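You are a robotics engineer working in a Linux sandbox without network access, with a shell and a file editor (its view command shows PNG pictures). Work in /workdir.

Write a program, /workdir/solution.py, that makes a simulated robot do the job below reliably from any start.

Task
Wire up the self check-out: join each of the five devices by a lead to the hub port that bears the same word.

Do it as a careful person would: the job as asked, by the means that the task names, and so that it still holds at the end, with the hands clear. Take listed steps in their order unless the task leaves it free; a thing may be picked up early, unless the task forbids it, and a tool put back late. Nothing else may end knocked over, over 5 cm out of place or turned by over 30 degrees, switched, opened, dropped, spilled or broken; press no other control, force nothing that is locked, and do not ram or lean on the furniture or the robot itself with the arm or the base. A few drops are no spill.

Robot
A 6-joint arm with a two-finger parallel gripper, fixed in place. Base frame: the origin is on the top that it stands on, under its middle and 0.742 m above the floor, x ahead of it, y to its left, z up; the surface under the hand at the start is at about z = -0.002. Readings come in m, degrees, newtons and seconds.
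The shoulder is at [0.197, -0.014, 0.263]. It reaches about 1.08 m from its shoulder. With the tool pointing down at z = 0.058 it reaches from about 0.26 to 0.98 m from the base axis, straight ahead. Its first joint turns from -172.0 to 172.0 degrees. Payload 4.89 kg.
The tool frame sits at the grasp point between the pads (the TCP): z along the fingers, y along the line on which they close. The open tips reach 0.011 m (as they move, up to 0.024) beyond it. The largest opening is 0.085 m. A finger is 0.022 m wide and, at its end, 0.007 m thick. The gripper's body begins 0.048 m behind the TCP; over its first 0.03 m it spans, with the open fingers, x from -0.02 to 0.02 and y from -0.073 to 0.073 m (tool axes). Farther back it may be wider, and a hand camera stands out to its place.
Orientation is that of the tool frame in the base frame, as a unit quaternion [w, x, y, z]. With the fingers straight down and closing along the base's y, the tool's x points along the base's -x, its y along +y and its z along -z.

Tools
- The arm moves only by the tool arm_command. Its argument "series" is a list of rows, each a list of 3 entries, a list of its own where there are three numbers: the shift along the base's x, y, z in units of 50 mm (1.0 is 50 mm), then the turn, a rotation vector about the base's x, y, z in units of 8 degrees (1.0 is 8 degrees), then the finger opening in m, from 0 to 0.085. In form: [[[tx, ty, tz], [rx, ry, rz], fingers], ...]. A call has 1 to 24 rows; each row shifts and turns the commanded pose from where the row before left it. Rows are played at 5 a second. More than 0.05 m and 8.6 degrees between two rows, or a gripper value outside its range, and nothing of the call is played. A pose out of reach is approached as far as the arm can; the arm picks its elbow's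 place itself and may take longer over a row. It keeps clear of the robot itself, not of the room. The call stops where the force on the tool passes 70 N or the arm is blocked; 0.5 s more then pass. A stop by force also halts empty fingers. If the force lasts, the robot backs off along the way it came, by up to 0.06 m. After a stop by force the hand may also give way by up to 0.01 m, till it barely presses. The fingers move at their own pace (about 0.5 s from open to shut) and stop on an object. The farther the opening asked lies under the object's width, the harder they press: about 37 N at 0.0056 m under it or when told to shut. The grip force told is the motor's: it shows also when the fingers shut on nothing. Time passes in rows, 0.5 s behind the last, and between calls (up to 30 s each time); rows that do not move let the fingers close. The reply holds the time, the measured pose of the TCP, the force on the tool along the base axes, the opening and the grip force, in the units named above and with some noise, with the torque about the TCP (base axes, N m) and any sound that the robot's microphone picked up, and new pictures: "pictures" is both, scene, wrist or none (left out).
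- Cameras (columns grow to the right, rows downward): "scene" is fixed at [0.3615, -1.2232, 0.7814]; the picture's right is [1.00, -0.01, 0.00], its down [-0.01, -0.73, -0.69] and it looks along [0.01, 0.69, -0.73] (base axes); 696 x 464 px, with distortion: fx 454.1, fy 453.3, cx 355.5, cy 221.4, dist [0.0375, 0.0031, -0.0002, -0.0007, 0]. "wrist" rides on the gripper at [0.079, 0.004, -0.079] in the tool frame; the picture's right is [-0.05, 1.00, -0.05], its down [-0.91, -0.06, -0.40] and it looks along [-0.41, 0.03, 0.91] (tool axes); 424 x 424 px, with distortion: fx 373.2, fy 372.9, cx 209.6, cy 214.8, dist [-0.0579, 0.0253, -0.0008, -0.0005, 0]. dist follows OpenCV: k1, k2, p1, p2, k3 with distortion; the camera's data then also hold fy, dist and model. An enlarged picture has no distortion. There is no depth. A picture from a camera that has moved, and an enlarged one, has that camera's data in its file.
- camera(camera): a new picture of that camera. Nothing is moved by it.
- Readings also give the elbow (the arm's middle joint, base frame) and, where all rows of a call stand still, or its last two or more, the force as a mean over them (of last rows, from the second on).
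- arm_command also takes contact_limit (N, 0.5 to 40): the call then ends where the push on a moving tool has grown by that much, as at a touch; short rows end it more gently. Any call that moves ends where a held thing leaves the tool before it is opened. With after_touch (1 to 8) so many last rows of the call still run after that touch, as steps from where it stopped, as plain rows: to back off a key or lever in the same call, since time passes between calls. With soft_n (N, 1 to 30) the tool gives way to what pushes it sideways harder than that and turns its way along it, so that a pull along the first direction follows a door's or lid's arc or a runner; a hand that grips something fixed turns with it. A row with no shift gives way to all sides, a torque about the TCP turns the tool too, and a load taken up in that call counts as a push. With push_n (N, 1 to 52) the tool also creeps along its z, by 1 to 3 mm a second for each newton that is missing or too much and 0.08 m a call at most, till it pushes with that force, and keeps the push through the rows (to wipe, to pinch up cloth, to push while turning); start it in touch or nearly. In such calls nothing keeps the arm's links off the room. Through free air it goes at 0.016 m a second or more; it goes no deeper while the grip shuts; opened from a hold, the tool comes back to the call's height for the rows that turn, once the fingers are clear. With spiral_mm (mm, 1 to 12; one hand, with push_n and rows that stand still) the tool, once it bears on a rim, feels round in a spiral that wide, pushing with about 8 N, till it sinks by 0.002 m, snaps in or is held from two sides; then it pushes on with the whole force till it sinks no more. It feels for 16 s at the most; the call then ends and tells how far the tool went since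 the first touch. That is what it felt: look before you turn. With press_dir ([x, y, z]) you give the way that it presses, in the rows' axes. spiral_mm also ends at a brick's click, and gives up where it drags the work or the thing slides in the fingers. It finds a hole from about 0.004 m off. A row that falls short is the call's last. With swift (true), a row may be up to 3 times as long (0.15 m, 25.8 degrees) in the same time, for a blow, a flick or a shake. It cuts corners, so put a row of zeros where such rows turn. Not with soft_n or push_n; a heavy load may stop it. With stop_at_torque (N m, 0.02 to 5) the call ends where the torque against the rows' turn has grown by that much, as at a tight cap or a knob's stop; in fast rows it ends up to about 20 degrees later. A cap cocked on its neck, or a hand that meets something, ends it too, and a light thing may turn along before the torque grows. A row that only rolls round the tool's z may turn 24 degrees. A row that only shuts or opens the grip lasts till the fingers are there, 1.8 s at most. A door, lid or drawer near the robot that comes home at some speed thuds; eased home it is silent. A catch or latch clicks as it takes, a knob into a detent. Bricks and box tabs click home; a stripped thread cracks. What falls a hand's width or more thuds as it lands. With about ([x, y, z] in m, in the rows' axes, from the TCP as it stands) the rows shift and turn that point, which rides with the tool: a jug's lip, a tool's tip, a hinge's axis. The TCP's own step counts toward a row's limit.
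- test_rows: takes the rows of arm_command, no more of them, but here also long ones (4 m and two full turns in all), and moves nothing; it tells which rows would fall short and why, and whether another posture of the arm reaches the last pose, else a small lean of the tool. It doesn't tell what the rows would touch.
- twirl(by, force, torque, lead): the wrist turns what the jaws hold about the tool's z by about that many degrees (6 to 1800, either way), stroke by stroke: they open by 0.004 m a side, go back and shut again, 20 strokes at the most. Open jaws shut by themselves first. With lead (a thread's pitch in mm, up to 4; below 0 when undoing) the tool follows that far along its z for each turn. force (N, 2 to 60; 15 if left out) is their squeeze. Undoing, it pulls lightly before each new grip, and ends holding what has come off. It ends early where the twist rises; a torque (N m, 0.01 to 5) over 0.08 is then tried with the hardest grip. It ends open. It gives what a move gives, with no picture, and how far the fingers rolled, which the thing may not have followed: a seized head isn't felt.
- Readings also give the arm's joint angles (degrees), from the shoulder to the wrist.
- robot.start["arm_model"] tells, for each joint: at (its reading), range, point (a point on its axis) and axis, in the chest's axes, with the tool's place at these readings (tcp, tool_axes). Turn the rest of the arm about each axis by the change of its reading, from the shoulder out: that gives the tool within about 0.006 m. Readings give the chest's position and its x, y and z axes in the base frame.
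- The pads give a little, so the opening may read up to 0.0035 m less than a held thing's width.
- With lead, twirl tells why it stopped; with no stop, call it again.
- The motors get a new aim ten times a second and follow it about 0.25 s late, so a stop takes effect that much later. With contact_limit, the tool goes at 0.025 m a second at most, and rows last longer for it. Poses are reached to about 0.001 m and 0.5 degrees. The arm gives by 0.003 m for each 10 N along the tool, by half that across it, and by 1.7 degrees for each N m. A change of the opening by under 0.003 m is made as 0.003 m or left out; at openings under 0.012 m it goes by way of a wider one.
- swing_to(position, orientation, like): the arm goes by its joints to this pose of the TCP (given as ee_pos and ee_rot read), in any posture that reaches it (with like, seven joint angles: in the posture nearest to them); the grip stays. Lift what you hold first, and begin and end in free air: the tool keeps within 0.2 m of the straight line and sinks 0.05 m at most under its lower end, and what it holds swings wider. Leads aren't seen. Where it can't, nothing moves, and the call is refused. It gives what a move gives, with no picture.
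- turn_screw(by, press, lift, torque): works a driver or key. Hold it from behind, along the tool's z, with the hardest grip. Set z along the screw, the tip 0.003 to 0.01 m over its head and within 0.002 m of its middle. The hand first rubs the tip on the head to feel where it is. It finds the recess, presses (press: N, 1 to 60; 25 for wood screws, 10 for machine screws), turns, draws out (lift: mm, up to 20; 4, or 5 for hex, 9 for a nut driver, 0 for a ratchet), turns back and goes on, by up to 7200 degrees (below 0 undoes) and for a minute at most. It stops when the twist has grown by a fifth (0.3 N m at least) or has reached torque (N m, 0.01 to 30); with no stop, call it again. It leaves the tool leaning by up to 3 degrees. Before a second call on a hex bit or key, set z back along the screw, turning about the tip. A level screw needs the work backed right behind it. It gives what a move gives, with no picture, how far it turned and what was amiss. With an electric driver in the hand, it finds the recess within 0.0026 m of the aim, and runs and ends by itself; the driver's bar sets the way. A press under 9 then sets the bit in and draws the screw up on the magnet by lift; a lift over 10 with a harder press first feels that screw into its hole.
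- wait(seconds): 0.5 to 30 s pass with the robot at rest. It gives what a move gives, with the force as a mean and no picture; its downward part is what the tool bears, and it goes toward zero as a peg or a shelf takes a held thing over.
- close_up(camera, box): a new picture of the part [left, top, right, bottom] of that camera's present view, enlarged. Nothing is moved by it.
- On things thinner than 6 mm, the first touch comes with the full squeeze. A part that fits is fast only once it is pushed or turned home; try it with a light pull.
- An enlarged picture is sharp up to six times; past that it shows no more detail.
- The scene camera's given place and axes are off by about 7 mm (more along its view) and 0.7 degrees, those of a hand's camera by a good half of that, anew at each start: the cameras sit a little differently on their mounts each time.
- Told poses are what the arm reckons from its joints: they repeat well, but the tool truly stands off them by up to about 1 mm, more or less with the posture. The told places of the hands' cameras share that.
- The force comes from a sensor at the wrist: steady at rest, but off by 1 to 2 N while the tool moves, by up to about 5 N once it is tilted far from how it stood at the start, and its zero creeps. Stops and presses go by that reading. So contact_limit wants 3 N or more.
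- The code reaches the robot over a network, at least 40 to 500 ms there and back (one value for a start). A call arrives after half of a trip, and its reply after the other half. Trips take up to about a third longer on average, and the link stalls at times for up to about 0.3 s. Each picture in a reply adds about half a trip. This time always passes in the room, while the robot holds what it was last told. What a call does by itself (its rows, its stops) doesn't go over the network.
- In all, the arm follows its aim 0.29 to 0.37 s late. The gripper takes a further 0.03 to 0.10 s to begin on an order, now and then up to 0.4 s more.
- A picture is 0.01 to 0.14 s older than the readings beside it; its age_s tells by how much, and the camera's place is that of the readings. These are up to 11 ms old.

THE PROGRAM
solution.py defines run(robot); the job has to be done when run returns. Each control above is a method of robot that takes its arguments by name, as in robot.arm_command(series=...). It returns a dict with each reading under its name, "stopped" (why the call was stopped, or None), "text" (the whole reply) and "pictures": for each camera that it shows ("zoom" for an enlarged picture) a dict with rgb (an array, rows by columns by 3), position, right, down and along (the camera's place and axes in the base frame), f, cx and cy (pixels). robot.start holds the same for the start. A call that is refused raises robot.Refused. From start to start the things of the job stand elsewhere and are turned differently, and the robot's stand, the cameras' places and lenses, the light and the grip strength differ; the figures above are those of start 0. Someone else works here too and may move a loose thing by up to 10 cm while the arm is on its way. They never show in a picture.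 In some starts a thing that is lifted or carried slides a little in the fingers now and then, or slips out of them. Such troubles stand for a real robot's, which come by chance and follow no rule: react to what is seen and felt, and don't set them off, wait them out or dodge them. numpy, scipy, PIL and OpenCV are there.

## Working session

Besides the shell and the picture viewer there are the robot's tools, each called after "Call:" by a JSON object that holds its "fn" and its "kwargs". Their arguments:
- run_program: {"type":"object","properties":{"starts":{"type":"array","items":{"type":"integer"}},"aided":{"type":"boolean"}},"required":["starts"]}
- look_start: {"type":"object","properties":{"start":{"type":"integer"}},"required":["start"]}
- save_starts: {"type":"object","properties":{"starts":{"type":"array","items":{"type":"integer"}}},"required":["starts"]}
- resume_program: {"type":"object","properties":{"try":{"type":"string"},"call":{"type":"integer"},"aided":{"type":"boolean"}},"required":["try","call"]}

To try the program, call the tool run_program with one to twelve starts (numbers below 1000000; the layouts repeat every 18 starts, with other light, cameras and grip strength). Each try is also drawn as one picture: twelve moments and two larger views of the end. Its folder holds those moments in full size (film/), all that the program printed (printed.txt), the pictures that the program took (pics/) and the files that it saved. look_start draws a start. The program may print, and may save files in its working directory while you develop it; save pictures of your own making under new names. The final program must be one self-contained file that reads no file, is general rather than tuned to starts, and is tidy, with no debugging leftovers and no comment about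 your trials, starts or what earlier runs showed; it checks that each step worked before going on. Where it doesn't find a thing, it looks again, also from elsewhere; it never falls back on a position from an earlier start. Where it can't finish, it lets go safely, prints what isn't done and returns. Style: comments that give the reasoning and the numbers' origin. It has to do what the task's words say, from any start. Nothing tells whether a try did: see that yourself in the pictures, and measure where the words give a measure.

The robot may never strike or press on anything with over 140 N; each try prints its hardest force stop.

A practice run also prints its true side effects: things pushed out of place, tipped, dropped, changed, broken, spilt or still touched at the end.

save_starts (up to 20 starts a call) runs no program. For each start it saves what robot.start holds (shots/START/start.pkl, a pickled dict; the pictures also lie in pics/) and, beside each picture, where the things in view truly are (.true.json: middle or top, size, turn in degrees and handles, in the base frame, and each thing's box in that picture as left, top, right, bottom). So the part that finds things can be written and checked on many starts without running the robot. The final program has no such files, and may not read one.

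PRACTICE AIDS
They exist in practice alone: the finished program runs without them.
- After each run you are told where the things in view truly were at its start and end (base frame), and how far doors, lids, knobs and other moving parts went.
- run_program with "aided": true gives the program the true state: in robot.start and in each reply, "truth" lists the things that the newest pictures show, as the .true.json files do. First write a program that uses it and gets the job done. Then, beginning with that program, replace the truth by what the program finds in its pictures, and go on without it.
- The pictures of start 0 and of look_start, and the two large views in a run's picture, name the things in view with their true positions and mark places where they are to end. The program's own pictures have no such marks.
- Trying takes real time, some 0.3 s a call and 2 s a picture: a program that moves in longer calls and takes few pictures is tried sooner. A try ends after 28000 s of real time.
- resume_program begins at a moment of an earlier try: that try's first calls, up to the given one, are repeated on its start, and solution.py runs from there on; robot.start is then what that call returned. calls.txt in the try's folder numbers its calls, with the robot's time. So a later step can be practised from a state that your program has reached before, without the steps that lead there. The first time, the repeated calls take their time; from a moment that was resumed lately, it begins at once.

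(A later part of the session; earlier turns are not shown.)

Call:
{"fn": "run_program", "kwargs": {"starts": [7214,8105,1801,1809,500036,20003,21010,22005]}}

```text
start 7214: the program ran to its end; ended at 927 s after 795 calls; force stops 0; side effects: none; picture: runs/041_start7214/film.png
truly, at the start (base frame, m): grey lead middle [0.212, -0.368, 0.001]; grey plug middle [0.287, -0.412, 0.004], turned -78.0 degrees; grey plug middle [0.264, -0.299, 0.004], turned -79.0 degrees; black lead middle [0.137, -0.401, 0.001]; black plug middle [0.296, -0.496, 0.004], turned -36.0 degrees; black plug middle [0.174, -0.23, 0.004], turned -68.0 degrees; yellow lead middle [0.111, -0.707, 0.001]; yellow plug middle [0.142, -0.568, 0.005], turned -133.0 degrees; yellow plug middle [0.332, -0.885, 0.005], turned -95.0 degrees; blue lead middle [0.217, -0.669, 0.002]; blue plug middle [0.318, -0.55, 0.005], turned -93.0 degrees; blue plug middle [0.32, -0.805, 0.005], turned -102.0 degrees; red lead middle [0.221, -0.743, 0.002]; red plug middle [0.225, -0.658, 0.005], turned -35.0 degrees; red plug middle [0.279, -0.731, 0.005], turned -22.0 degrees
truly, at the end (base frame, m): grey lead middle [0.27, -0.361, 0.033]; grey plug middle [0.337, -0.418, 0.038], turned -87.0 degrees; grey plug middle [0.329, -0.296, 0.038], turned -86.0 degrees; black lead middle [0.221, -0.301, 0.014]; black plug middle [0.34, -0.465, 0.038], turned -86.0 degrees; black plug middle [0.321, -0.157, 0.038], turned -87.0 degrees; yellow lead middle [0.216, -0.737, 0.01]; yellow plug middle [0.345, -0.511, 0.038], turned -87.0 degrees; yellow plug middle [0.37, -0.93, 0.038], turned -86.0 degrees; blue lead middle [0.259, -0.69, 0.015]; blue plug middle [0.347, -0.557,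 0.038], turned -87.0 degrees; blue plug middle [0.364, -0.812, 0.038], turned -87.0 degrees; red lead middle [0.296, -0.66, 0.033]; red plug middle [0.351, -0.603, 0.038], turned -86.0 degrees; red plug middle [0.356, -0.708, 0.038], turned -86.0 degrees
the yellow lead at its device: the plug has rolled over in the fingers
the red lead at its device: the plug sits askew in the fingers
All five leads are plugged in at both ends.

start 8105: the program ran to its end; ended at 943 s after 733 calls; force stops 0; side effects: none; picture: runs/041_start8105/film.png
truly, at the start (base frame, m): grey lead middle [0.703, -0.315, -0.001]; grey plug middle [0.669, -0.386, -0.001], turned -159.0 degrees; grey plug middle [0.779, -0.367, 0.0], turned -160.0 degrees; black lead middle [0.779, -0.335, -0.004]; black plug middle [0.595, -0.411, -0.001], turned 164.0 degrees; black plug middle [0.894, -0.46, -0.001], turned 146.0 degrees; yellow lead middle [0.298, -0.202, -0.004]; yellow plug middle [0.496, -0.369, 0.0], turned 171.0 degrees; yellow plug middle [0.087, -0.297, 0.0], turned -153.0 degrees; blue lead middle [0.32, -0.249, -0.004]; blue plug middle [0.47, -0.348, 0.0], turned -171.0 degrees; blue plug middle [0.176, -0.332, 0.0], turned -172.0 degrees; red lead middle [0.309, -0.354, -0.004]; red plug middle [0.377, -0.397, 0.0], turned -156.0 degrees; red plug middle [0.294, -0.419, 0.0], turned -147.0 degrees
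truly, at the end (base frame, m): grey lead middle [0.681, -0.4, 0.029]; grey plug middle [0.618, -0.462, 0.034], turned 178.0 degrees; grey plug middle [0.739, -0.467, 0.034], turned 178.0 degrees; black lead middle [0.725, -0.357, 0.008]; black plug middle [0.572, -0.46, 0.033], turned 177.0 degrees; black plug middle [0.879, -0.474, 0.033], turned 178.0 degrees; yellow lead middle [0.324, -0.303, 0.005]; yellow plug middle [0.524, -0.459, 0.033], turned 178.0 degrees; yellow plug middle [0.105, -0.44, 0.033], turned 177.0 degrees; blue lead middle [0.359, -0.354, 0.01]; blue plug middle [0.477, -0.457, 0.033], turned 177.0 degrees; blue plug middle [0.223, -0.446, 0.033], turned 178.0 degrees; red lead middle [0.381, -0.395, 0.029]; red plug middle [0.431, -0.456, 0.034], turned 177.0 degrees; red plug middle [0.327, -0.45, 0.033], turned 177.0 degrees
the yellow lead at its device: a finger came down on something
the yellow lead at its device: a finger came down on something
the yellow lead at its device: a finger came down on something
the yellow lead at its device: a finger came down on something
All five leads are plugged in at both ends.

start 1801: the program ran to its end; ended at 878 s after 682 calls; force stops 0; side effects: none; picture: runs/041_start1801/film.png
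truly, at the start (base frame, m): grey lead middle [0.216, -0.36, -0.007]; grey plug middle [0.272, -0.43, -0.004], turned -100.0 degrees; grey plug middle [0.286, -0.325, -0.004], turned -117.0 degrees; black lead middle [0.222, -0.287, -0.006]; black plug middle [0.328, -0.448, -0.004], turned -126.0 degrees; black plug middle [0.352, -0.197, -0.004], turned -110.0 degrees; yellow lead middle [0.041, -0.697, -0.007]; yellow plug middle [0.128, -0.441, -0.003], turned -104.0 degrees; yellow plug middle [0.155, -0.946, -0.003], turned -78.0 degrees; blue lead middle [0.123, -0.637, -0.007]; blue plug middle [0.212, -0.562, -0.003], turned -119.0 degrees; blue plug middle [0.236, -0.756, -0.003], turned -94.0 degrees; red lead middle [0.138, -0.663, -0.007]; red plug middle [0.179, -0.604, -0.003], turned -84.0 degrees; red plug middle [0.214, -0.703, -0.003], turned -85.0 degrees
truly, at the end (base frame, m): grey lead middle [0.285, -0.358, 0.026]; grey plug middle [0.34, -0.425, 0.031], turned -99.0 degrees; grey plug middle [0.358, -0.309, 0.031], turned -99.0 degrees; black lead middle [0.247, -0.309, 0.007]; black plug middle [0.333, -0.473, 0.032], turned -101.0 degrees; black plug middle [0.38, -0.171, 0.032], turned -98.0 degrees; yellow lead middle [0.146, -0.71, 0.002]; yellow plug middle [0.327, -0.522, 0.031], turned -99.0 degrees; yellow plug middle [0.263, -0.937, 0.032], turned -99.0 degrees; blue lead middle [0.206, -0.679, 0.008]; blue plug middle [0.32, -0.569, 0.031], turned -99.0 degrees; blue plug middle [0.281, -0.82, 0.031], turned -99.0 degrees; red lead middle [0.246, -0.659, 0.027]; red plug middle [0.313, -0.617, 0.031], turned -99.0 degrees; red plug middle [0.297, -0.717, 0.031], turned -99.0 degrees
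All five leads are plugged in at both ends.

start 1809: the program ran to its end; ended at 946 s after 675 calls; force stops 0; side effects: none; picture: runs/041_start1809/film.png
truly, at the start (base frame, m): grey lead middle [0.218, -0.328, -0.004]; grey plug middle [0.289, -0.348, -0.001], turned -55.0 degrees; grey plug middle [0.266, -0.254, -0.001], turned -72.0 degrees; black lead middle [0.146, -0.224, -0.004]; black plug middle [0.214, -0.425, -0.001], turned -113.0 degrees; black plug middle [0.262, -0.085, -0.001], turned -124.0 degrees; yellow lead middle [0.092, -0.71, -0.004]; yellow plug middle [0.225, -0.503, 0.0], turned -89.0 degrees; yellow plug middle [0.244, -0.966, 0.0], turned -122.0 degrees; blue lead middle [0.085, -0.693, -0.004]; blue plug middle [0.176, -0.574, 0.0], turned -83.0 degrees; blue plug middle [0.186, -0.731, 0.0], turned -43.0 degrees; red lead middle [0.194, -0.649, -0.004]; red plug middle [0.252, -0.598, 0.0], turned -88.0 degrees; red plug middle [0.255, -0.696, 0.0], turned -88.0 degrees
truly, at the end (base frame, m): grey lead middle [0.225, -0.323, 0.025]; grey plug middle [0.29, -0.382, 0.034], turned -89.0 degrees; grey plug middle [0.287, -0.262, 0.033], turned -89.0 degrees; black lead middle [0.225, -0.325, 0.026]; black plug middle [0.285, -0.122, 0.033], turned -87.0 degrees; black plug middle [0.291, -0.429, 0.034], turned -89.0 degrees; yellow lead middle [0.156, -0.69, 0.006]; yellow plug middle [0.294, -0.477, 0.034], turned -89.0 degrees; yellow plug middle [0.301, -0.897, 0.034], turned -89.0 degrees; blue lead middle [0.2, -0.653, 0.011]; blue plug middle [0.295, -0.524, 0.034], turned -89.0 degrees; blue plug middle [0.3, -0.779, 0.034], turned -89.0 degrees; red lead middle [0.238, -0.624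, 0.029]; red plug middle [0.296, -0.572, 0.034], turned -89.0 degrees; red plug middle [0.297, -0.675, 0.034], turned -89.0 degrees
All five leads are plugged in at both ends.

start 500036: the program ran to its end; ended at 885 s after 645 calls; force stops 0; side effects: none; picture: runs/041_start500036/film.png
truly, at the start (base frame, m): grey lead middle [0.212, -0.368, 0.001]; grey plug middle [0.287, -0.412, 0.004], turned -78.0 degrees; grey plug middle [0.264, -0.299, 0.004], turned -79.0 degrees; black lead middle [0.137, -0.401, 0.001]; black plug middle [0.296, -0.496, 0.004], turned -36.0 degrees; black plug middle [0.174, -0.23, 0.004], turned -68.0 degrees; yellow lead middle [0.111, -0.707, 0.001]; yellow plug middle [0.142, -0.568, 0.005], turned -133.0 degrees; yellow plug middle [0.332, -0.885, 0.005], turned -95.0 degrees; blue lead middle [0.217, -0.669, 0.002]; blue plug middle [0.318, -0.55, 0.005], turned -93.0 degrees; blue plug middle [0.32, -0.805, 0.005], turned -102.0 degrees; red lead middle [0.221, -0.743, 0.002]; red plug middle [0.225, -0.658, 0.005], turned -35.0 degrees; red plug middle [0.279, -0.731, 0.005], turned -22.0 degrees
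truly, at the end (base frame, m): grey lead middle [0.27, -0.361, 0.034]; grey plug middle [0.337, -0.418, 0.038], turned -86.0 degrees; grey plug middle [0.329, -0.296, 0.038], turned -86.0 degrees; black lead middle [0.221, -0.301, 0.013]; black plug middle [0.34, -0.465, 0.038], turned -86.0 degrees; black plug middle [0.321, -0.157, 0.038], turned -86.0 degrees; yellow lead middle [0.215, -0.735, 0.01]; yellow plug middle [0.345, -0.511, 0.038], turned -87.0 degrees; yellow plug middle [0.37, -0.93, 0.038], turned -87.0 degrees; blue lead middle [0.259, -0.691, 0.015]; blue plug middle [0.348, -0.557, 0.038], turned -86.0 degrees; blue plug middle [0.364, -0.812, 0.038], turned -86.0 degrees; red lead middle [0.297, -0.66, 0.033]; red plug middle [0.351, -0.603, 0.038], turned -86.0 degrees; red plug middle [0.356, -0.708, 0.038], turned -86.0 degrees
All five leads are plugged in at both ends.

start 20003: the program ran to its end; ended at 961 s after 696 calls; force stops 0; side effects: none; picture: runs/041_start20003/film.png
truly, at the start (base frame, m): grey lead middle [0.703, -0.315, -0.001]; grey plug middle [0.669, -0.386, -0.001], turned -159.0 degrees; grey plug middle [0.779, -0.367, 0.0], turned -160.0 degrees; black lead middle [0.779, -0.335, -0.004]; black plug middle [0.595, -0.411, -0.001], turned 164.0 degrees; black plug middle [0.894, -0.46, -0.001], turned 146.0 degrees; yellow lead middle [0.298, -0.202, -0.004]; yellow plug middle [0.496, -0.369, 0.0], turned 171.0 degrees; yellow plug middle [0.087, -0.297, 0.0], turned -153.0 degrees; blue lead middle [0.32, -0.249, -0.004]; blue plug middle [0.47, -0.348, 0.0], turned -171.0 degrees; blue plug middle [0.176, -0.332, 0.0], turned -172.0 degrees; red lead middle [0.309, -0.354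, -0.004]; red plug middle [0.377, -0.397, 0.0], turned -156.0 degrees; red plug middle [0.294, -0.419, 0.0], turned -147.0 degrees
truly, at the end (base frame, m): grey lead middle [0.682, -0.4, 0.029]; grey plug middle [0.619, -0.462, 0.034], turned 177.0 degrees; grey plug middle [0.739, -0.467, 0.034], turned 178.0 degrees; black lead middle [0.728, -0.359, 0.008]; black plug middle [0.571, -0.46, 0.033], turned 177.0 degrees; black plug middle [0.88, -0.474, 0.033], turned 177.0 degrees; yellow lead middle [0.331, -0.307, 0.005]; yellow plug middle [0.524, -0.459, 0.033], turned 177.0 degrees; yellow plug middle [0.105, -0.44, 0.033], turned 178.0 degrees; blue lead middle [0.36, -0.354, 0.01]; blue plug middle [0.478, -0.457, 0.033], turned 177.0 degrees; blue plug middle [0.223, -0.447, 0.033], turned 178.0 degrees; red lead middle [0.381, -0.394, 0.03]; red plug middle [0.43, -0.456, 0.033], turned 178.0 degrees; red plug middle [0.327, -0.45, 0.034], turned 177.0 degrees
the black lead at its device: the plug slipped out of the fingers
All five leads are plugged in at both ends.

start 21010: the program ran to its end; ended at 909 s after 712 calls; force stops 0; side effects: none; picture: runs/041_start21010/film.png
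truly, at the start (base frame, m): grey lead middle [0.744, -0.429, -0.006]; grey plug middle [0.659, -0.456, -0.003], turned 150.0 degrees; grey plug middle [0.75, -0.499, -0.003], turned 122.0 degrees; black lead middle [0.744, -0.295, -0.005]; black plug middle [0.551, -0.363, -0.003], turned 162.0 degrees; black plug middle [0.896, -0.424, -0.003], turned 174.0 degrees; yellow lead middle [0.408, -0.276, -0.006]; yellow plug middle [0.559, -0.43, -0.003], turned 158.0 degrees; yellow plug middle [0.147, -0.263, -0.003], turned 132.0 degrees; blue lead middle [0.298, -0.364, -0.006]; blue plug middle [0.434, -0.447, -0.003], turned -172.0 degrees; blue plug middle [0.223, -0.464, -0.003], turned -126.0 degrees; red lead middle [0.353, -0.353, -0.006]; red plug middle [0.402, -0.405, -0.003], turned 175.0 degrees; red plug middle [0.325, -0.414, -0.003], turned -152.0 degrees
truly, at the end (base frame, m): grey lead middle [0.672, -0.486, 0.024]; grey plug middle [0.602, -0.538, 0.03], turned 170.0 degrees; grey plug middle [0.722, -0.559, 0.031], turned 170.0 degrees; black lead middle [0.73, -0.45, 0.006]; black plug middle [0.556, -0.53, 0.03], turned 170.0 degrees; black plug middle [0.86, -0.583, 0.03], turned 170.0 degrees; yellow lead middle [0.344, -0.354, 0.002]; yellow plug middle [0.51, -0.524, 0.031], turned 170.0 degrees; yellow plug middle [0.096, -0.452, 0.031], turned 170.0 degrees; blue lead middle [0.362, -0.399, 0.008]; blue plug middle [0.464, -0.516, 0.031], turned 170.0 degrees; blue plug middle [0.212, -0.473, 0.031], turned 170.0 degrees; red lead middle [0.377, -0.442, 0.026]; red plug middle [0.418, -0.508, 0.031], turned 170.0 degrees; red plug middle [0.315, -0.489, 0.031], turned 170.0 degrees
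All five leads are plugged in at both ends.

start 22005: the program ran to its end; ended at 981 s after 817 calls; force stops 0; side effects: none; picture: runs/041_start22005/film.png
truly, at the start (base frame, m): grey lead middle [0.218, -0.328, -0.004]; grey plug middle [0.289, -0.348, -0.001], turned -55.0 degrees; grey plug middle [0.266, -0.254, -0.001], turned -72.0 degrees; black lead middle [0.146, -0.224, -0.004]; black plug middle [0.214, -0.425, -0.001], turned -113.0 degrees; black plug middle [0.262, -0.085, -0.001], turned -124.0 degrees; yellow lead middle [0.092, -0.71, -0.004]; yellow plug middle [0.225, -0.503, 0.0], turned -89.0 degrees; yellow plug middle [0.244, -0.966, 0.0], turned -122.0 degrees; blue lead middle [0.085, -0.693, -0.004]; blue plug middle [0.176, -0.574, 0.0], turned -83.0 degrees; blue plug middle [0.186, -0.731, 0.0], turned -43.0 degrees; red lead middle [0.194, -0.649, -0.004]; red plug middle [0.252, -0.598, 0.0], turned -88.0 degrees; red plug middle [0.255, -0.696, 0.0], turned -88.0 degrees
truly, at the end (base frame, m): grey lead middle [0.224, -0.323, 0.029]; grey plug middle [0.29, -0.382, 0.033], turned -89.0 degrees; grey plug middle [0.288, -0.262, 0.034], turned -89.0 degrees; black lead middle [0.176, -0.3, 0.01]; black plug middle [0.285, -0.122, 0.033], turned -87.0 degrees; black plug middle [0.291, -0.429, 0.034], turned 91.0 degrees; yellow lead middle [0.157, -0.689, 0.006]; yellow plug middle [0.294, -0.477, 0.034], turned -89.0 degrees; yellow plug middle [0.301, -0.897, 0.034], turned -89.0 degrees; blue lead middle [0.2, -0.654, 0.011]; blue plug middle [0.294, -0.524, 0.034], turned -89.0 degrees; blue plug middle [0.3, -0.779, 0.034], turned -89.0 degrees; red lead middle [0.238, -0.624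, 0.03]; red plug middle [0.296, -0.572, 0.034], turned -89.0 degrees; red plug middle [0.297, -0.675, 0.034], turned -89.0 degrees
the black lead at the hub: the plug sits askew in the fingers
All five leads are plugged in at both ends.
```

```bash
cd /workdir && cat src/h_handle.py src/i_main.py
```

```text
# ---------------------------------------------------------------- handling a plug

PUSH_STEP = 1.5 * MM    # adds about 5 N where the plug does not move
MOST_PUSH = 48          # N: the stiffest push fits take 45
STIFFNESS = 5000        # N/m: the arm gives by 2 mm for 10 N, about
EMPTY = 1 * MM          # shut fingers read less than this; on a 5.3 mm cord, with the pads' give, at least 1.8 mm
# Tries at a port: mm sideways and upward, degrees of roll, and the rise in N that tells a stuck nose. A port
# draws the nose in from about 1.3 mm aside and 2 mm above or below. A cord's twist can leave a plug rolled in the pads.
PECKS = ((0, 0, 0, 7), (0, 0, 0, 10), (0, 1.8, 0, 7), (0, -1.8, 0, 7), (0, 0, 6, 10), (0, 0, -6, 10),
         (1.7, 0, 0, 7), (-1.7, 0, 0, 7), (0, 0, 0, 18))
# Held across its edges, a plug may have rolled much farther, mostly toward lying flat between the pads.
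CORNER_PECKS = PECKS[:2] + ((0, 0, 9, 10), (0, 0, 18, 10), (0, 0, -9, 10)) + PECKS[2:]


def drawn_off(kin, pose):
    """Where the open fingers go from a plug: up, and back along their length if the arm can."""
    away = pose.shifted(0.015 * UP - 0.025 * pose.R[:, 2])
    return away if kin.workable([away]) else pose.shifted(0.04 * UP)


class Handling:
    """The moves with one plug. While it is held, grip is the tool's frame in the plug's."""

    def __init__(self, arm, lead, failures=0):
        self.arm, self.lead = arm, lead
        self.grip = self.first_grip = self.taken_at = None
        # A well-held plug's edges show by 0.5 or more. After failures less will do, in case the light is to blame.
        self.least_edge = 0.45 / (1 + failures // 2)
        # A nose that misses stops at its own length, and a port's catch begins 4 mm from home. Half way it is inside.
        self.inside = -(lead.nose + 4 * MM) / 2

    @property
    def plug(self):
        return self.arm.pose @ self.grip.inverse()

    @property
    def holds(self):
        return self.grip is not None and self.arm.width > EMPTY

    @property
    def by_edges(self):
        return abs(self.grip.R[2, 1]) > 0.3

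    def view_of(self, plug):
        return self.arm.close_up(plug.out(self.lead.middle), 0.085)

    def move(self, poses):
        """Move with the plug, but not against a pull of its cord."""
        for _ in range(3):
            stopped = self.arm.play(poses, contact_limit=7)["stopped"]
            if not self.holds:
                raise Trouble("the plug slipped out of the fingers")
            if not stopped:
                return
            wrist = self.arm.pose.out(-0.2 * UP)        # tells how far the move has come, even where it only turns
            poses = poses[np.argmin([np.linalg.norm(pose.out(-0.2 * UP) - wrist) for pose in poses]):]
        raise Trouble("something holds the plug back")

    def look_again(self, plug, eye):
        """Find a lying plug from just over it, since it may have been moved while the arm was on its way.

        From behind, the camera tells well where the plug lies sideways, but not lengthwise. One that rests on
        a cord is higher than it was taken to be, on the line of sight from the eye that saw it last.
        """
        view, sight = self.view_of(plug), eye - plug.out(self.lead.middle)
        fits = [fit_plug([view], self.lead, plug.shifted(sight * z / sight[2]), (0.15, 1.5, 0, 0, 0, 1), 2 * MM)
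                for z in (0, *np.arange(6, 25, 3) * MM)]         # a cord is nearly 6 mm thick
        best = max(fits, key=lambda fit: fit[1])
        if best[1] > max(0.45, fits[0][1] + 0.25):
            return best[0]
        if fits[0][1] > 0.35 or self.lead.shows_at(plug, view):
            return fits[0][0]
        raise Trouble("the plug is not where it was")

    def take(self, plug, grip, opening, eye):
        arm, lead = self.arm, self.lead
        arm.go_to((plug @ grip).shifted(HOVER * UP), opening)
        arm.play(through([arm.pose] + [(plug @ grip).shifted(0.028 * UP)] * 2, step=0.015))
        plug = self.look_again(plug, eye)
        arm.settle_at((plug @ grip).shifted(0.014 * UP))
        if arm.line(plug @ grip, 0.003, contact_limit=4)["stopped"]:
            arm.shift(0.5 * MM * UP)
        if arm.pose.p[2] - (plug @ grip).p[2] > 5 * MM:
            raise Trouble("a finger came down on something")
        arm.grip(0)
        if arm.width > lead.width + 2 * MM + lead.height * abs(grip.R[2, 1]):       # a cord beside it is caught too
            arm.grip(arm.width + 4 * MM)
            arm.settle_at((plug @ grip).shifted(4 * MM * UP))
            arm.grip(0)
        if arm.width < EMPTY:
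            raise Trouble("the fingers shut on nothing")
        self.grip = self.first_grip = plug.inverse() @ arm.pose
        self.taken_at = plug

    def carry(self, goal, sidestep=(0, 0)):
        self.move(carrying_way(self.arm.kin.row, self.lead, self.plug, goal, self.grip, sidestep))

    def look_in_hand(self, tolerance):
        """See how the plug sits now. It can slide and pitch in the pads; less than the tolerance is taken for noise."""
        view, tip = self.view_of(self.plug), [self.lead.nose, 0, 0]
        plug, _ = fit_plug([view], self.lead, self.plug, (1.5, 0.5, 1, 0.1, 3, 0.5), 2 * MM)
        edges = edge_profiles(view, self.lead, plug, 0.4 * MM)[1].max(1)
        if edges.sum() <= self.least_edge * len(edges):
            raise Trouble("the plug sits askew in the fingers")
        _, aside, up = self.plug.into(plug.out(tip))
        self.grip = (plug if abs(up) > tolerance else self.plug @ Pose([0, aside, 0])).inverse() @ self.arm.pose

    def push(self, port, as_far_as, zero, firmness=np.inf):
        """Push in steps, giving way sideways, till the plug is so far in, or home, or stuck. Gives the last force."""
        arm, trail, snaps, past_snap = self.arm, [], self.arm.snaps, 0
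        force = np.zeros(3)
        while past_snap < 2 and len(trail) < 40:
            sideways = np.sign(force[1:]) * np.maximum(np.abs(force[1:]) - 1, 0) / STIFFNESS
            arm.shift(port.R @ [PUSH_STEP, *np.clip(sideways, -0.6 * MM, 0.6 * MM)])
            depth, force = port.into(self.plug.p)[0], (arm.force - zero) @ port.R
            past_snap += arm.snaps > snaps
            trail.append((depth, -force[0]))
            # A plug that goes in moves on as the push grows. One that stands on the housing does not.
            stuck = any(depth - earlier < 0.5 * MM and -force[0] - push > firmness for earlier, push in trail)
            if depth > as_far_as or -force[0] > MOST_PUSH or stuck and depth < self.inside:
                break
        return force

    def ease(self, port, zero):
        """Take the load off the hand, so that it does not spring when the fingers open."""
        for _ in range(5):
            force = (self.arm.force - zero) @ port.R
            if np.linalg.norm(force) < 2.5:
                return
            self.arm.shift(port.R @ force / STIFFNESS * 0.9)

    def insert(self, port, as_far_as):
        """Lower the carried plug before a port and push it in. Gives whether it was heard to snap home.

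        Without that snap a plug may just have slid in the fingers. One that is deep in its port resists a light pull.
        """
        arm, nose, width, slant = self.arm, self.lead.nose, self.arm.width, self.grip.R[2, 1]
        self.move([port @ Pose([-nose - 0.006, 0, 0]) @ self.grip] * 2)
        for count, (y, z, roll, firmness) in enumerate(CORNER_PECKS if self.by_edges else PECKS):
            self.look_in_hand(0 if count == 1 else 2 * MM)
            before = port @ Pose([-nose - 2 * MM, y * MM, z * MM], turn((1, 0, 0), roll if slant < 0 else -roll))
            if roll and not arm.kin.workable([before @ self.grip]):
                continue
            arm.settle_at(before @ self.grip)
            zero, snaps = arm.resting_force(), arm.snaps
            self.push(port, as_far_as, zero, firmness)
            entered = port.into(self.plug.p)[0] > self.inside
            self.ease(port, zero)
            if arm.snaps > snaps or entered and as_far_as < 0:
                return arm.snaps > snaps
            backed_off = arm.pose.shifted(-0.005 * port.R[:, 0])
            if entered and arm.line(backed_off, 0.001, contact_limit=4)["stopped"]:
                self.ease(port, zero)
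                return False
            self.move([backed_off])
            if arm.width < width - 2.5 * MM:
                raise Trouble("the plug has rolled over in the fingers")
        raise Trouble("the plug does not go into its port")

    def press_home(self, port):
        """Push on a plug's back, with the fingers round its relief: a stiff port wants more than the pads' friction.

        Gives whether it was heard or felt to be home.
        """
        arm, lead = self.arm, self.lead
        rot = port.R.T @ arm.pose.R
        arm.grip(lead.width + 0.01)
        self.grip = Pose([-lead.body, 0, 0] - rot @ (-PAD_HALF, 0, TIP), rot)
        arm.settle_at(port @ Pose([2 * MM - lead.nose, 0, 0]) @ self.grip)
        arm.grip(2 * lead.radii[0] - 1 * MM)
        zero, snaps = arm.resting_force(), arm.snaps
        push = -self.push(port, 3 * MM, zero)[0]
        home = arm.snaps > snaps or push > 30 and port.into(self.plug.p)[0] > -2 * MM
        self.ease(port, zero)
        return home

    def release(self):
        self.arm.grip(self.lead.width + 0.01)
        self.grip = None
        self.arm.line(drawn_off(self.arm.kin, self.arm.pose), 0.015)

    def lay_down(self, place):
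        self.arm.line(place @ self.grip, 0.005, contact_limit=5)
        self.release()

    def take_anew(self, port, grip):
        """Stand the plug half way in a port, which holds it, and draw it out again in another grip."""
        arm = self.arm
        self.insert(port, -0.45 * self.lead.nose)
        plug = port @ Pose([port.into(self.plug.p)[0], 0, 0])
        arm.grip(0.028)
        self.grip = None
        arm.line(plug @ grip)
        arm.settle_at(plug @ grip)
        arm.grip(0)
        self.grip = grip
        arm.line(port @ Pose([-self.lead.nose - STAND_OFF, 0, 0]) @ grip, 0.003)

    def pull_cord(self, way):
        arm = self.arm
        arm.go_to(way[0].shifted(HOVER * UP), CORD_OPENING)
        arm.line(way[0].shifted(0.014 * UP), 0.015)
        if arm.line(way[0], 0.003, contact_limit=4)["stopped"]:
            arm.shift(0.5 * MM * UP)
        arm.grip(0)
        arm.play(way[1:], contact_limit=7)
        self.release()

    def bring_back(self):
        """Carry a plug that was held across its edges to where it lay. If it has rolled flat, the hand is righted."""
        if self.arm.width < self.lead.width + 1 * MM:
            self.grip = self.first_grip
        self.arm.play(carrying_way(self.arm.kin.row, self.lead, self.plug, self.taken_at, self.grip), contact_limit=7)

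    def give_up(self):
        """After a mishap: set down what the fingers may hold, and get them clear. Gives where a taken plug may lie.

        It is let go within easy reach, and 45 mm from the housings, or its cord may prop it up against them. One that
        is held by its broad faces is tilted past its diagonal first, so that it falls on one of them.
        """
        arm, lead, row = self.arm, self.lead, self.arm.kin.row
        if self.holds:
            arm.shift(min(0, -0.045 - row.into(self.plug.p)[0]) * row.R[:, 0], 0.005, contact_limit=20)
            if self.by_edges:
                self.bring_back()
            if lead.height - 1 * MM < arm.width < lead.width - 2 * MM:
                tilted = (self.plug @ Pose(rot=turn((1, 0, 0), roll)) @ self.grip for roll in (45, -45))
                arm.line(next((pose for pose in tilted if arm.kin.workable([pose])), arm.pose), contact_limit=7)
            arm.shift((lead.height / 2 - row.into(self.plug.p)[2]) * UP, 0.005, contact_limit=5)
        plug = self.grip and self.plug
        self.release()
        return plug and level_pose([*plug.p[:2], row.p[2] + lead.height / 2], heading_of(plug.R[:, 0]))


# ---------------------------------------------------------------- the job

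# Looks for a lost plug, round the table before its port and then on toward its lead's other port:
# (ahead, aside, distance, elevation, bearing).
SEARCH = [(ahead, aside, *station) for asides in ((0, 0.15, -0.15), (0.3, 0.45)) for ahead, *station in (
    (-0.11, 0.33, 85, 0), (-0.07, 0.25, 50, 0), (-0.24, 0.3, 65, 180), (-0.12, 0.26, 50, 90), (-0.12, 0.26, 50, -90))
    for aside in asides]


def attempt(action, *arguments):
    """A part of the job that fails is reported, and the rest goes on."""
    try:
        return action(*arguments)
    except Trouble as trouble:
        print(trouble)
        return None


class Wiring:
    """Keeps track of the ten plugs and works till all are in their ports."""

    def __init__(self, arm, pairs):
        self.arm, self.row = arm, arm.kin.row
        arm.kin.housings = housings(pairs, self.row)
        scale = np.ptp(self.row.into([on_hub.p for on_hub, _ in pairs])[:, 1]) / 0.192      # all sizes vary together
        pairs = sorted(pairs, key=lambda pair: np.linalg.norm(pair[0].p - pair[1].p))
        self.leads, self.ends = [Lead(name, scale) for name in LEADS], []
        for lead in self.leads:         # of two leads of a kind, the shorter gets the nearer device
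            pair = next((pair for pair in pairs if pair[0].kind == lead.kind), None)
            if pair is None:
                raise Trouble(f"no ports fit the {lead.name} lead")
            pairs.remove(pair)
            frames = [Pose(port.p, self.row.R) for port in pair]
            self.ends += [End(arm.kin, lead, frame, frames[0]) for frame in frames]
        self.planner = Planner(arm.kin, self.ends)
        self.last_handled = None

    def confirmed(self, lead, guess, known):
        """Check a guess in an enlarged picture. Gives the plug's frame, or None.

        Cords and wood fit the outline by 0.45 at most. A known plug that has not moved may be half hidden and fit less.
        """
        spot = guess.out(lead.middle)
        view = self.arm.close_up(spot, 0.088)
        seated = [end.port.out(lead.middle) - view.pose.p for end in self.ends if end.lead is lead and end.seated]
        fits = [fit_lying(view, lead, start) for start in [guess] + plug_guesses(view, lead, spot, 0.016, self.row, 2)]
        for plug, quality in sorted(fits, key=lambda fit: -merit(view, lead, *fit)):
            sight = unit(plug.out(lead.middle) - view.pose.p)
            unmoved = any(np.linalg.norm(other.p - plug.p) < 2.5 * MM for other in known)
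            if (quality > (0.33 if unmoved else 0.47) and lead.shows_at(plug, view)
                    and view.sees(plug.out([[(0, 0, 0), (-lead.body - lead.relief / 2, 0, 0)]])).all()
                    and all(np.linalg.norm(np.cross(other, sight)) > 0.015 for other in seated)):
                return plug
        return None

    def plugs_in(self, view, lead, spot, radius):
        """The lying plugs of a lead that a picture shows. New ones, and any at the spot, are checked enlarged."""
        ends, found = [end for end in self.ends if end.lead is lead and not end.seated], []
        known = [end.plug for end in ends if end.plug]
        fits = [fit_lying(view, lead, guess) for guess in plug_guesses(view, lead, spot, radius, self.row, 6)]
        guesses = [plug for plug, quality in sorted(fits, key=lambda fit: -fit[1]) if quality > 0.57]
        for plug in guesses + [plug for plug in known if np.linalg.norm(plug.p - spot) < 0.03]:
            if len(found) == len(ends) or lead.apart(plug, found) < 0.012:
                continue
            if lead.apart(plug, known) > 2 * MM or np.linalg.norm(plug.p - spot) < 0.03:
                plug = self.confirmed(lead, plug, known)
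            if plug and lead.apart(plug, found) > 0.012:
                found.append(plug)
        return found

    def look_at(self, spot, distance, elevation=85, bearing=0):
        """Look at a part of the table and bring what is known of the lying plugs up to date. Gives the picture."""
        self.arm.set_posture(1)
        if not self.arm.aim_camera(spot, stations(self.row, distance, elevation, bearing)):
            return None
        view = self.arm.picture()
        self.planner.note_cords(view)
        for lead in self.leads:
            ends = [end for end in self.ends if end.lead is lead and not end.seated]
            if not ends:
                continue
            plugs = self.plugs_in(view, lead, spot, 0.6 * distance)
            plugs += [end.plug for end in ends
                      if end.plug and np.linalg.norm(end.plug.p - spot) > 0.03 and lead.apart(end.plug, plugs) > 0.02]
            plugs = plugs[:len(ends)]
            for end in ends:
                end.plug = None
            apart = [[np.sum((end.port.p - plug.p) ** 2) for plug in plugs] for end in ends]
            for a, b in zip(*optimize.linear_sum_assignment(apart)):        # this way no lead crosses itself
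                ends[a].plug = plugs[b]
        return view

    def draw_out(self, end):
        """Draw a plug that could not be taken where it lies some way by its cord."""
        for bearing in (0, 180):
            view = end.plug and self.look_at(end.plug.out([-0.12, 0, 0]), 0.33, 75, bearing)
            pull = view and end.plug and self.planner.cord_pull(end, cord_behind(view, end.lead, end.plug))
            if pull:
                posture, way = pull
                spot, end.plug = end.plug.p + way[-1].p - way[1].p, None
                self.arm.set_posture(posture)
                Handling(self.arm, end.lead).pull_cord(way)
                self.look_at(spot, 0.33)
                return

    def gap_at(self, end):
        """How far the shoulder of the plug in a port stands off the housing, seen from above; None if no plug shows."""
        self.arm.set_posture(1)
        spot = end.port.out(end.lead.middle)
        for elevation, bearing in ((88, 0), (65, 60), (65, -60)):
            if self.arm.aim_camera(spot, stations(self.row, 0.25, elevation, bearing)):
                view = self.arm.close_up(spot, 0.085)
                plug, quality = search_plug(view, end.lead, end.port @ Pose([-0.004, 0, 0]), (4, 0.9, 0.1, 0, 0.1, 2))
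                if quality > 0.5 and end.lead.shows_at(plug, view):
                    return -end.port.into(plug.p)[0]
        return None

    def inspect(self, end):
        """Look at a port. Unless it is just as it should be, feel for its plug and press that home."""
        gap = self.gap_at(end)
        as_expected = gap is not None and gap < 2 * MM if end.seated else gap is None
        if end.grips and not as_expected:
            hand, pose = Handling(self.arm, end.lead), end.port @ Pose([-0.01, 0, 0]) @ (end.regrip or end.grips[0])
            self.arm.set_posture(end.posture)
            self.arm.go_to(drawn_off(self.arm.kin, pose), end.lead.width + 0.01)
            self.arm.line(pose, 0.01)
            end.seated = bool(attempt(hand.press_home, end.port))
            hand.release()
        if end.seated:
            end.plug = None

    def search(self):
        """Look for the plugs whose places are not known. One that was handled may have been left standing in a port."""
        for end in self.ends:
            twin = next(other for other in self.ends if other.lead is end.lead and other is not end)
            here, there = self.row.into([end.port.p, twin.port.p])[:, 1]
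            while not (end.seated or end.plug) and end.looks < len(SEARCH):
                ahead, aside, *station = SEARCH[end.looks]
                end.looks += 1
                self.look_at(self.row.out([ahead, here + aside * np.sign(there - here), 0]), *station)
                if end.looks == 1 and end.failed_grips and not end.plug:
                    for other in (end, twin):
                        if not other.seated:
                            self.inspect(other)

    def carry_out(self, plan):
        end = plan.end
        hand = Handling(self.arm, end.lead, len(end.failed_grips))
        end.tries, end.looks, self.last_handled = end.tries + 1, 0, end
        self.planner.cord_maps.clear()
        eye = (self.arm.pose @ self.arm.mount).p
        try:
            self.arm.set_posture(plan.posture)
            hand.take(end.plug, plan.grip, plan.opening, eye)
            hand.carry(plan.resting_place or end.first_port, plan.sidestep)
            if plan.resting_place:
                hand.lay_down(plan.resting_place)
                end.plug = plan.resting_place
                return
            if end.regrip:
                hand.take_anew(end.first_port, end.regrip)
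                hand.carry(end.port)
            end.plug, end.seated = None, hand.insert(end.port, 3 * MM) or hand.press_home(end.port)
            hand.release()
        except Trouble as trouble:
            print(f"{end.name}: {trouble}")
            end.plug = hand.give_up() or end.plug
        if not end.seated:
            end.failed_grips.append(plan.grip)

    def step(self, patient):
        """Get on with one plug. Gives False when there is nothing that can be done."""
        self.search()
        plan = self.planner.choose(patient, self.last_handled)
        if not plan:
            return False
        if plan.resting_place:
            self.look_at(plan.resting_place.out(plan.end.lead.middle), 0.33)
        if plan.end.plug:
            spot = plan.end.plug.out(plan.end.lead.middle)
            self.look_at(spot, 0.24)            # cords drag plugs about, so the plan is made anew from a fresh look
            plan = self.planner.choose(patient, plan.end)
            if plan and np.linalg.norm(plan.end.plug.p - spot) < 0.03:
                self.carry_out(plan)
        return True

    def work_round(self, patient):
        """Plug in what can be plugged in, then look at every port."""
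        for end in self.ends:
            end.tries = end.looks = 0
        for end in self.planner.at_hand(patient):       # left over from the last round
            attempt(self.draw_out, end)
        for _ in range(4 * len(self.ends)):
            if attempt(self.step, patient) is False:
                break
        for end in sorted(self.ends, key=lambda end: self.row.into(end.port.p)[1]):
            attempt(self.inspect, end)

    def finish(self):
        """Work in rounds till all is done. The last round leaves no port free for another end."""
        for patient in (True, True, True, False):
            self.work_round(patient)
            if all(end.seated for end in self.ends):
                return


def survey(arm):
    """Find the hub, the ports and their words. Should that fail, it is begun again from where the arm then is."""
    for attempts_left in (2, 1, 0):
        try:
            find_hub(arm)
            calibrate(arm)
            return Wiring(arm, pair_ports(survey_ports(arm), arm.kin.row))
        except Trouble as trouble:
            if not attempts_left:
                raise
            print(f"{trouble}; looking again")


def run(robot):
    arm = Arm(robot)
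    try:
        wiring = survey(arm)
    except Trouble as trouble:
        print(f"Not done: {trouble}. No lead has been touched.")
        return
    wiring.finish()
    attempt(arm.aim_camera, wiring.row.out([-0.05, 0, 0]), stations(wiring.row, 0.4, 70))   # ends high up and open
    left = [end.name for end in wiring.ends if not end.seated]
    print("Not done: " + ", ".join(left) + "." if left else "All five leads are plugged in at both ends.")
```

```bash
cd /workdir && export OMP_NUM_THREADS=1 && cat v/end.py && python3 v/end.py 041 && cp solution.py /tmp/solution_041.py && ls runs/041_start22005 && head -c 600 runs/041_start22005/calls.txt
```

```text
# the last ten enlarged pictures of each run: the final look at each port
import sys,glob,cv2,numpy as np,os
rows=[]
for d in sorted(glob.glob('/workdir/runs/%s_*'%sys.argv[1])):
    fs=sorted(glob.glob(d+'/pics/*.png'),key=lambda f:int(os.path.basename(f).split('_')[0]))[-10:]
    r=np.hstack([cv2.resize((255*(cv2.imread(f)/255)**0.75).astype(np.uint8),(150,150),interpolation=cv2.INTER_AREA) for f in fs]); cv2.putText(r,d.split('start')[1],(2,14),0,0.5,(255,0,255),2); rows.append(r)
cv2.imwrite('/workdir/v/a.png',np.vstack(rows))
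calls.txt
film
film.png
pics
printed.txt
solution.py
1 0.1 s camera
2 0.2 s camera
3 0.3 s camera
4 1.8 s test_rows
5 3.1 s arm_command
6 3.2 s camera
7 4.5 s test_rows
8 5.9 s arm_command
9 6.0 s camera
10 7.3 s test_rows
11 9.0 s arm_command
12 9.1 s camera
13 10.4 s test_rows
14 12.6 s arm_command
15 12.6 s camera
16 12.8 s test_rows
17 14.6 s arm_command
18 14.6 s camera
19 14.8 s test_rows
20 17.2 s arm_command
21 17.2 s camera
22 17.4 s test_rows
23 19.4 s arm_command
24 19.5 s camera
25 19.7 s test_rows
26 21.8 s arm_command
27 21.9 s camera
28 22.1 s test_rows
29 25.4 s arm_command
30 25.5 s camera
31 25.7 s test_rows
32 27.8 s arm_comma
```

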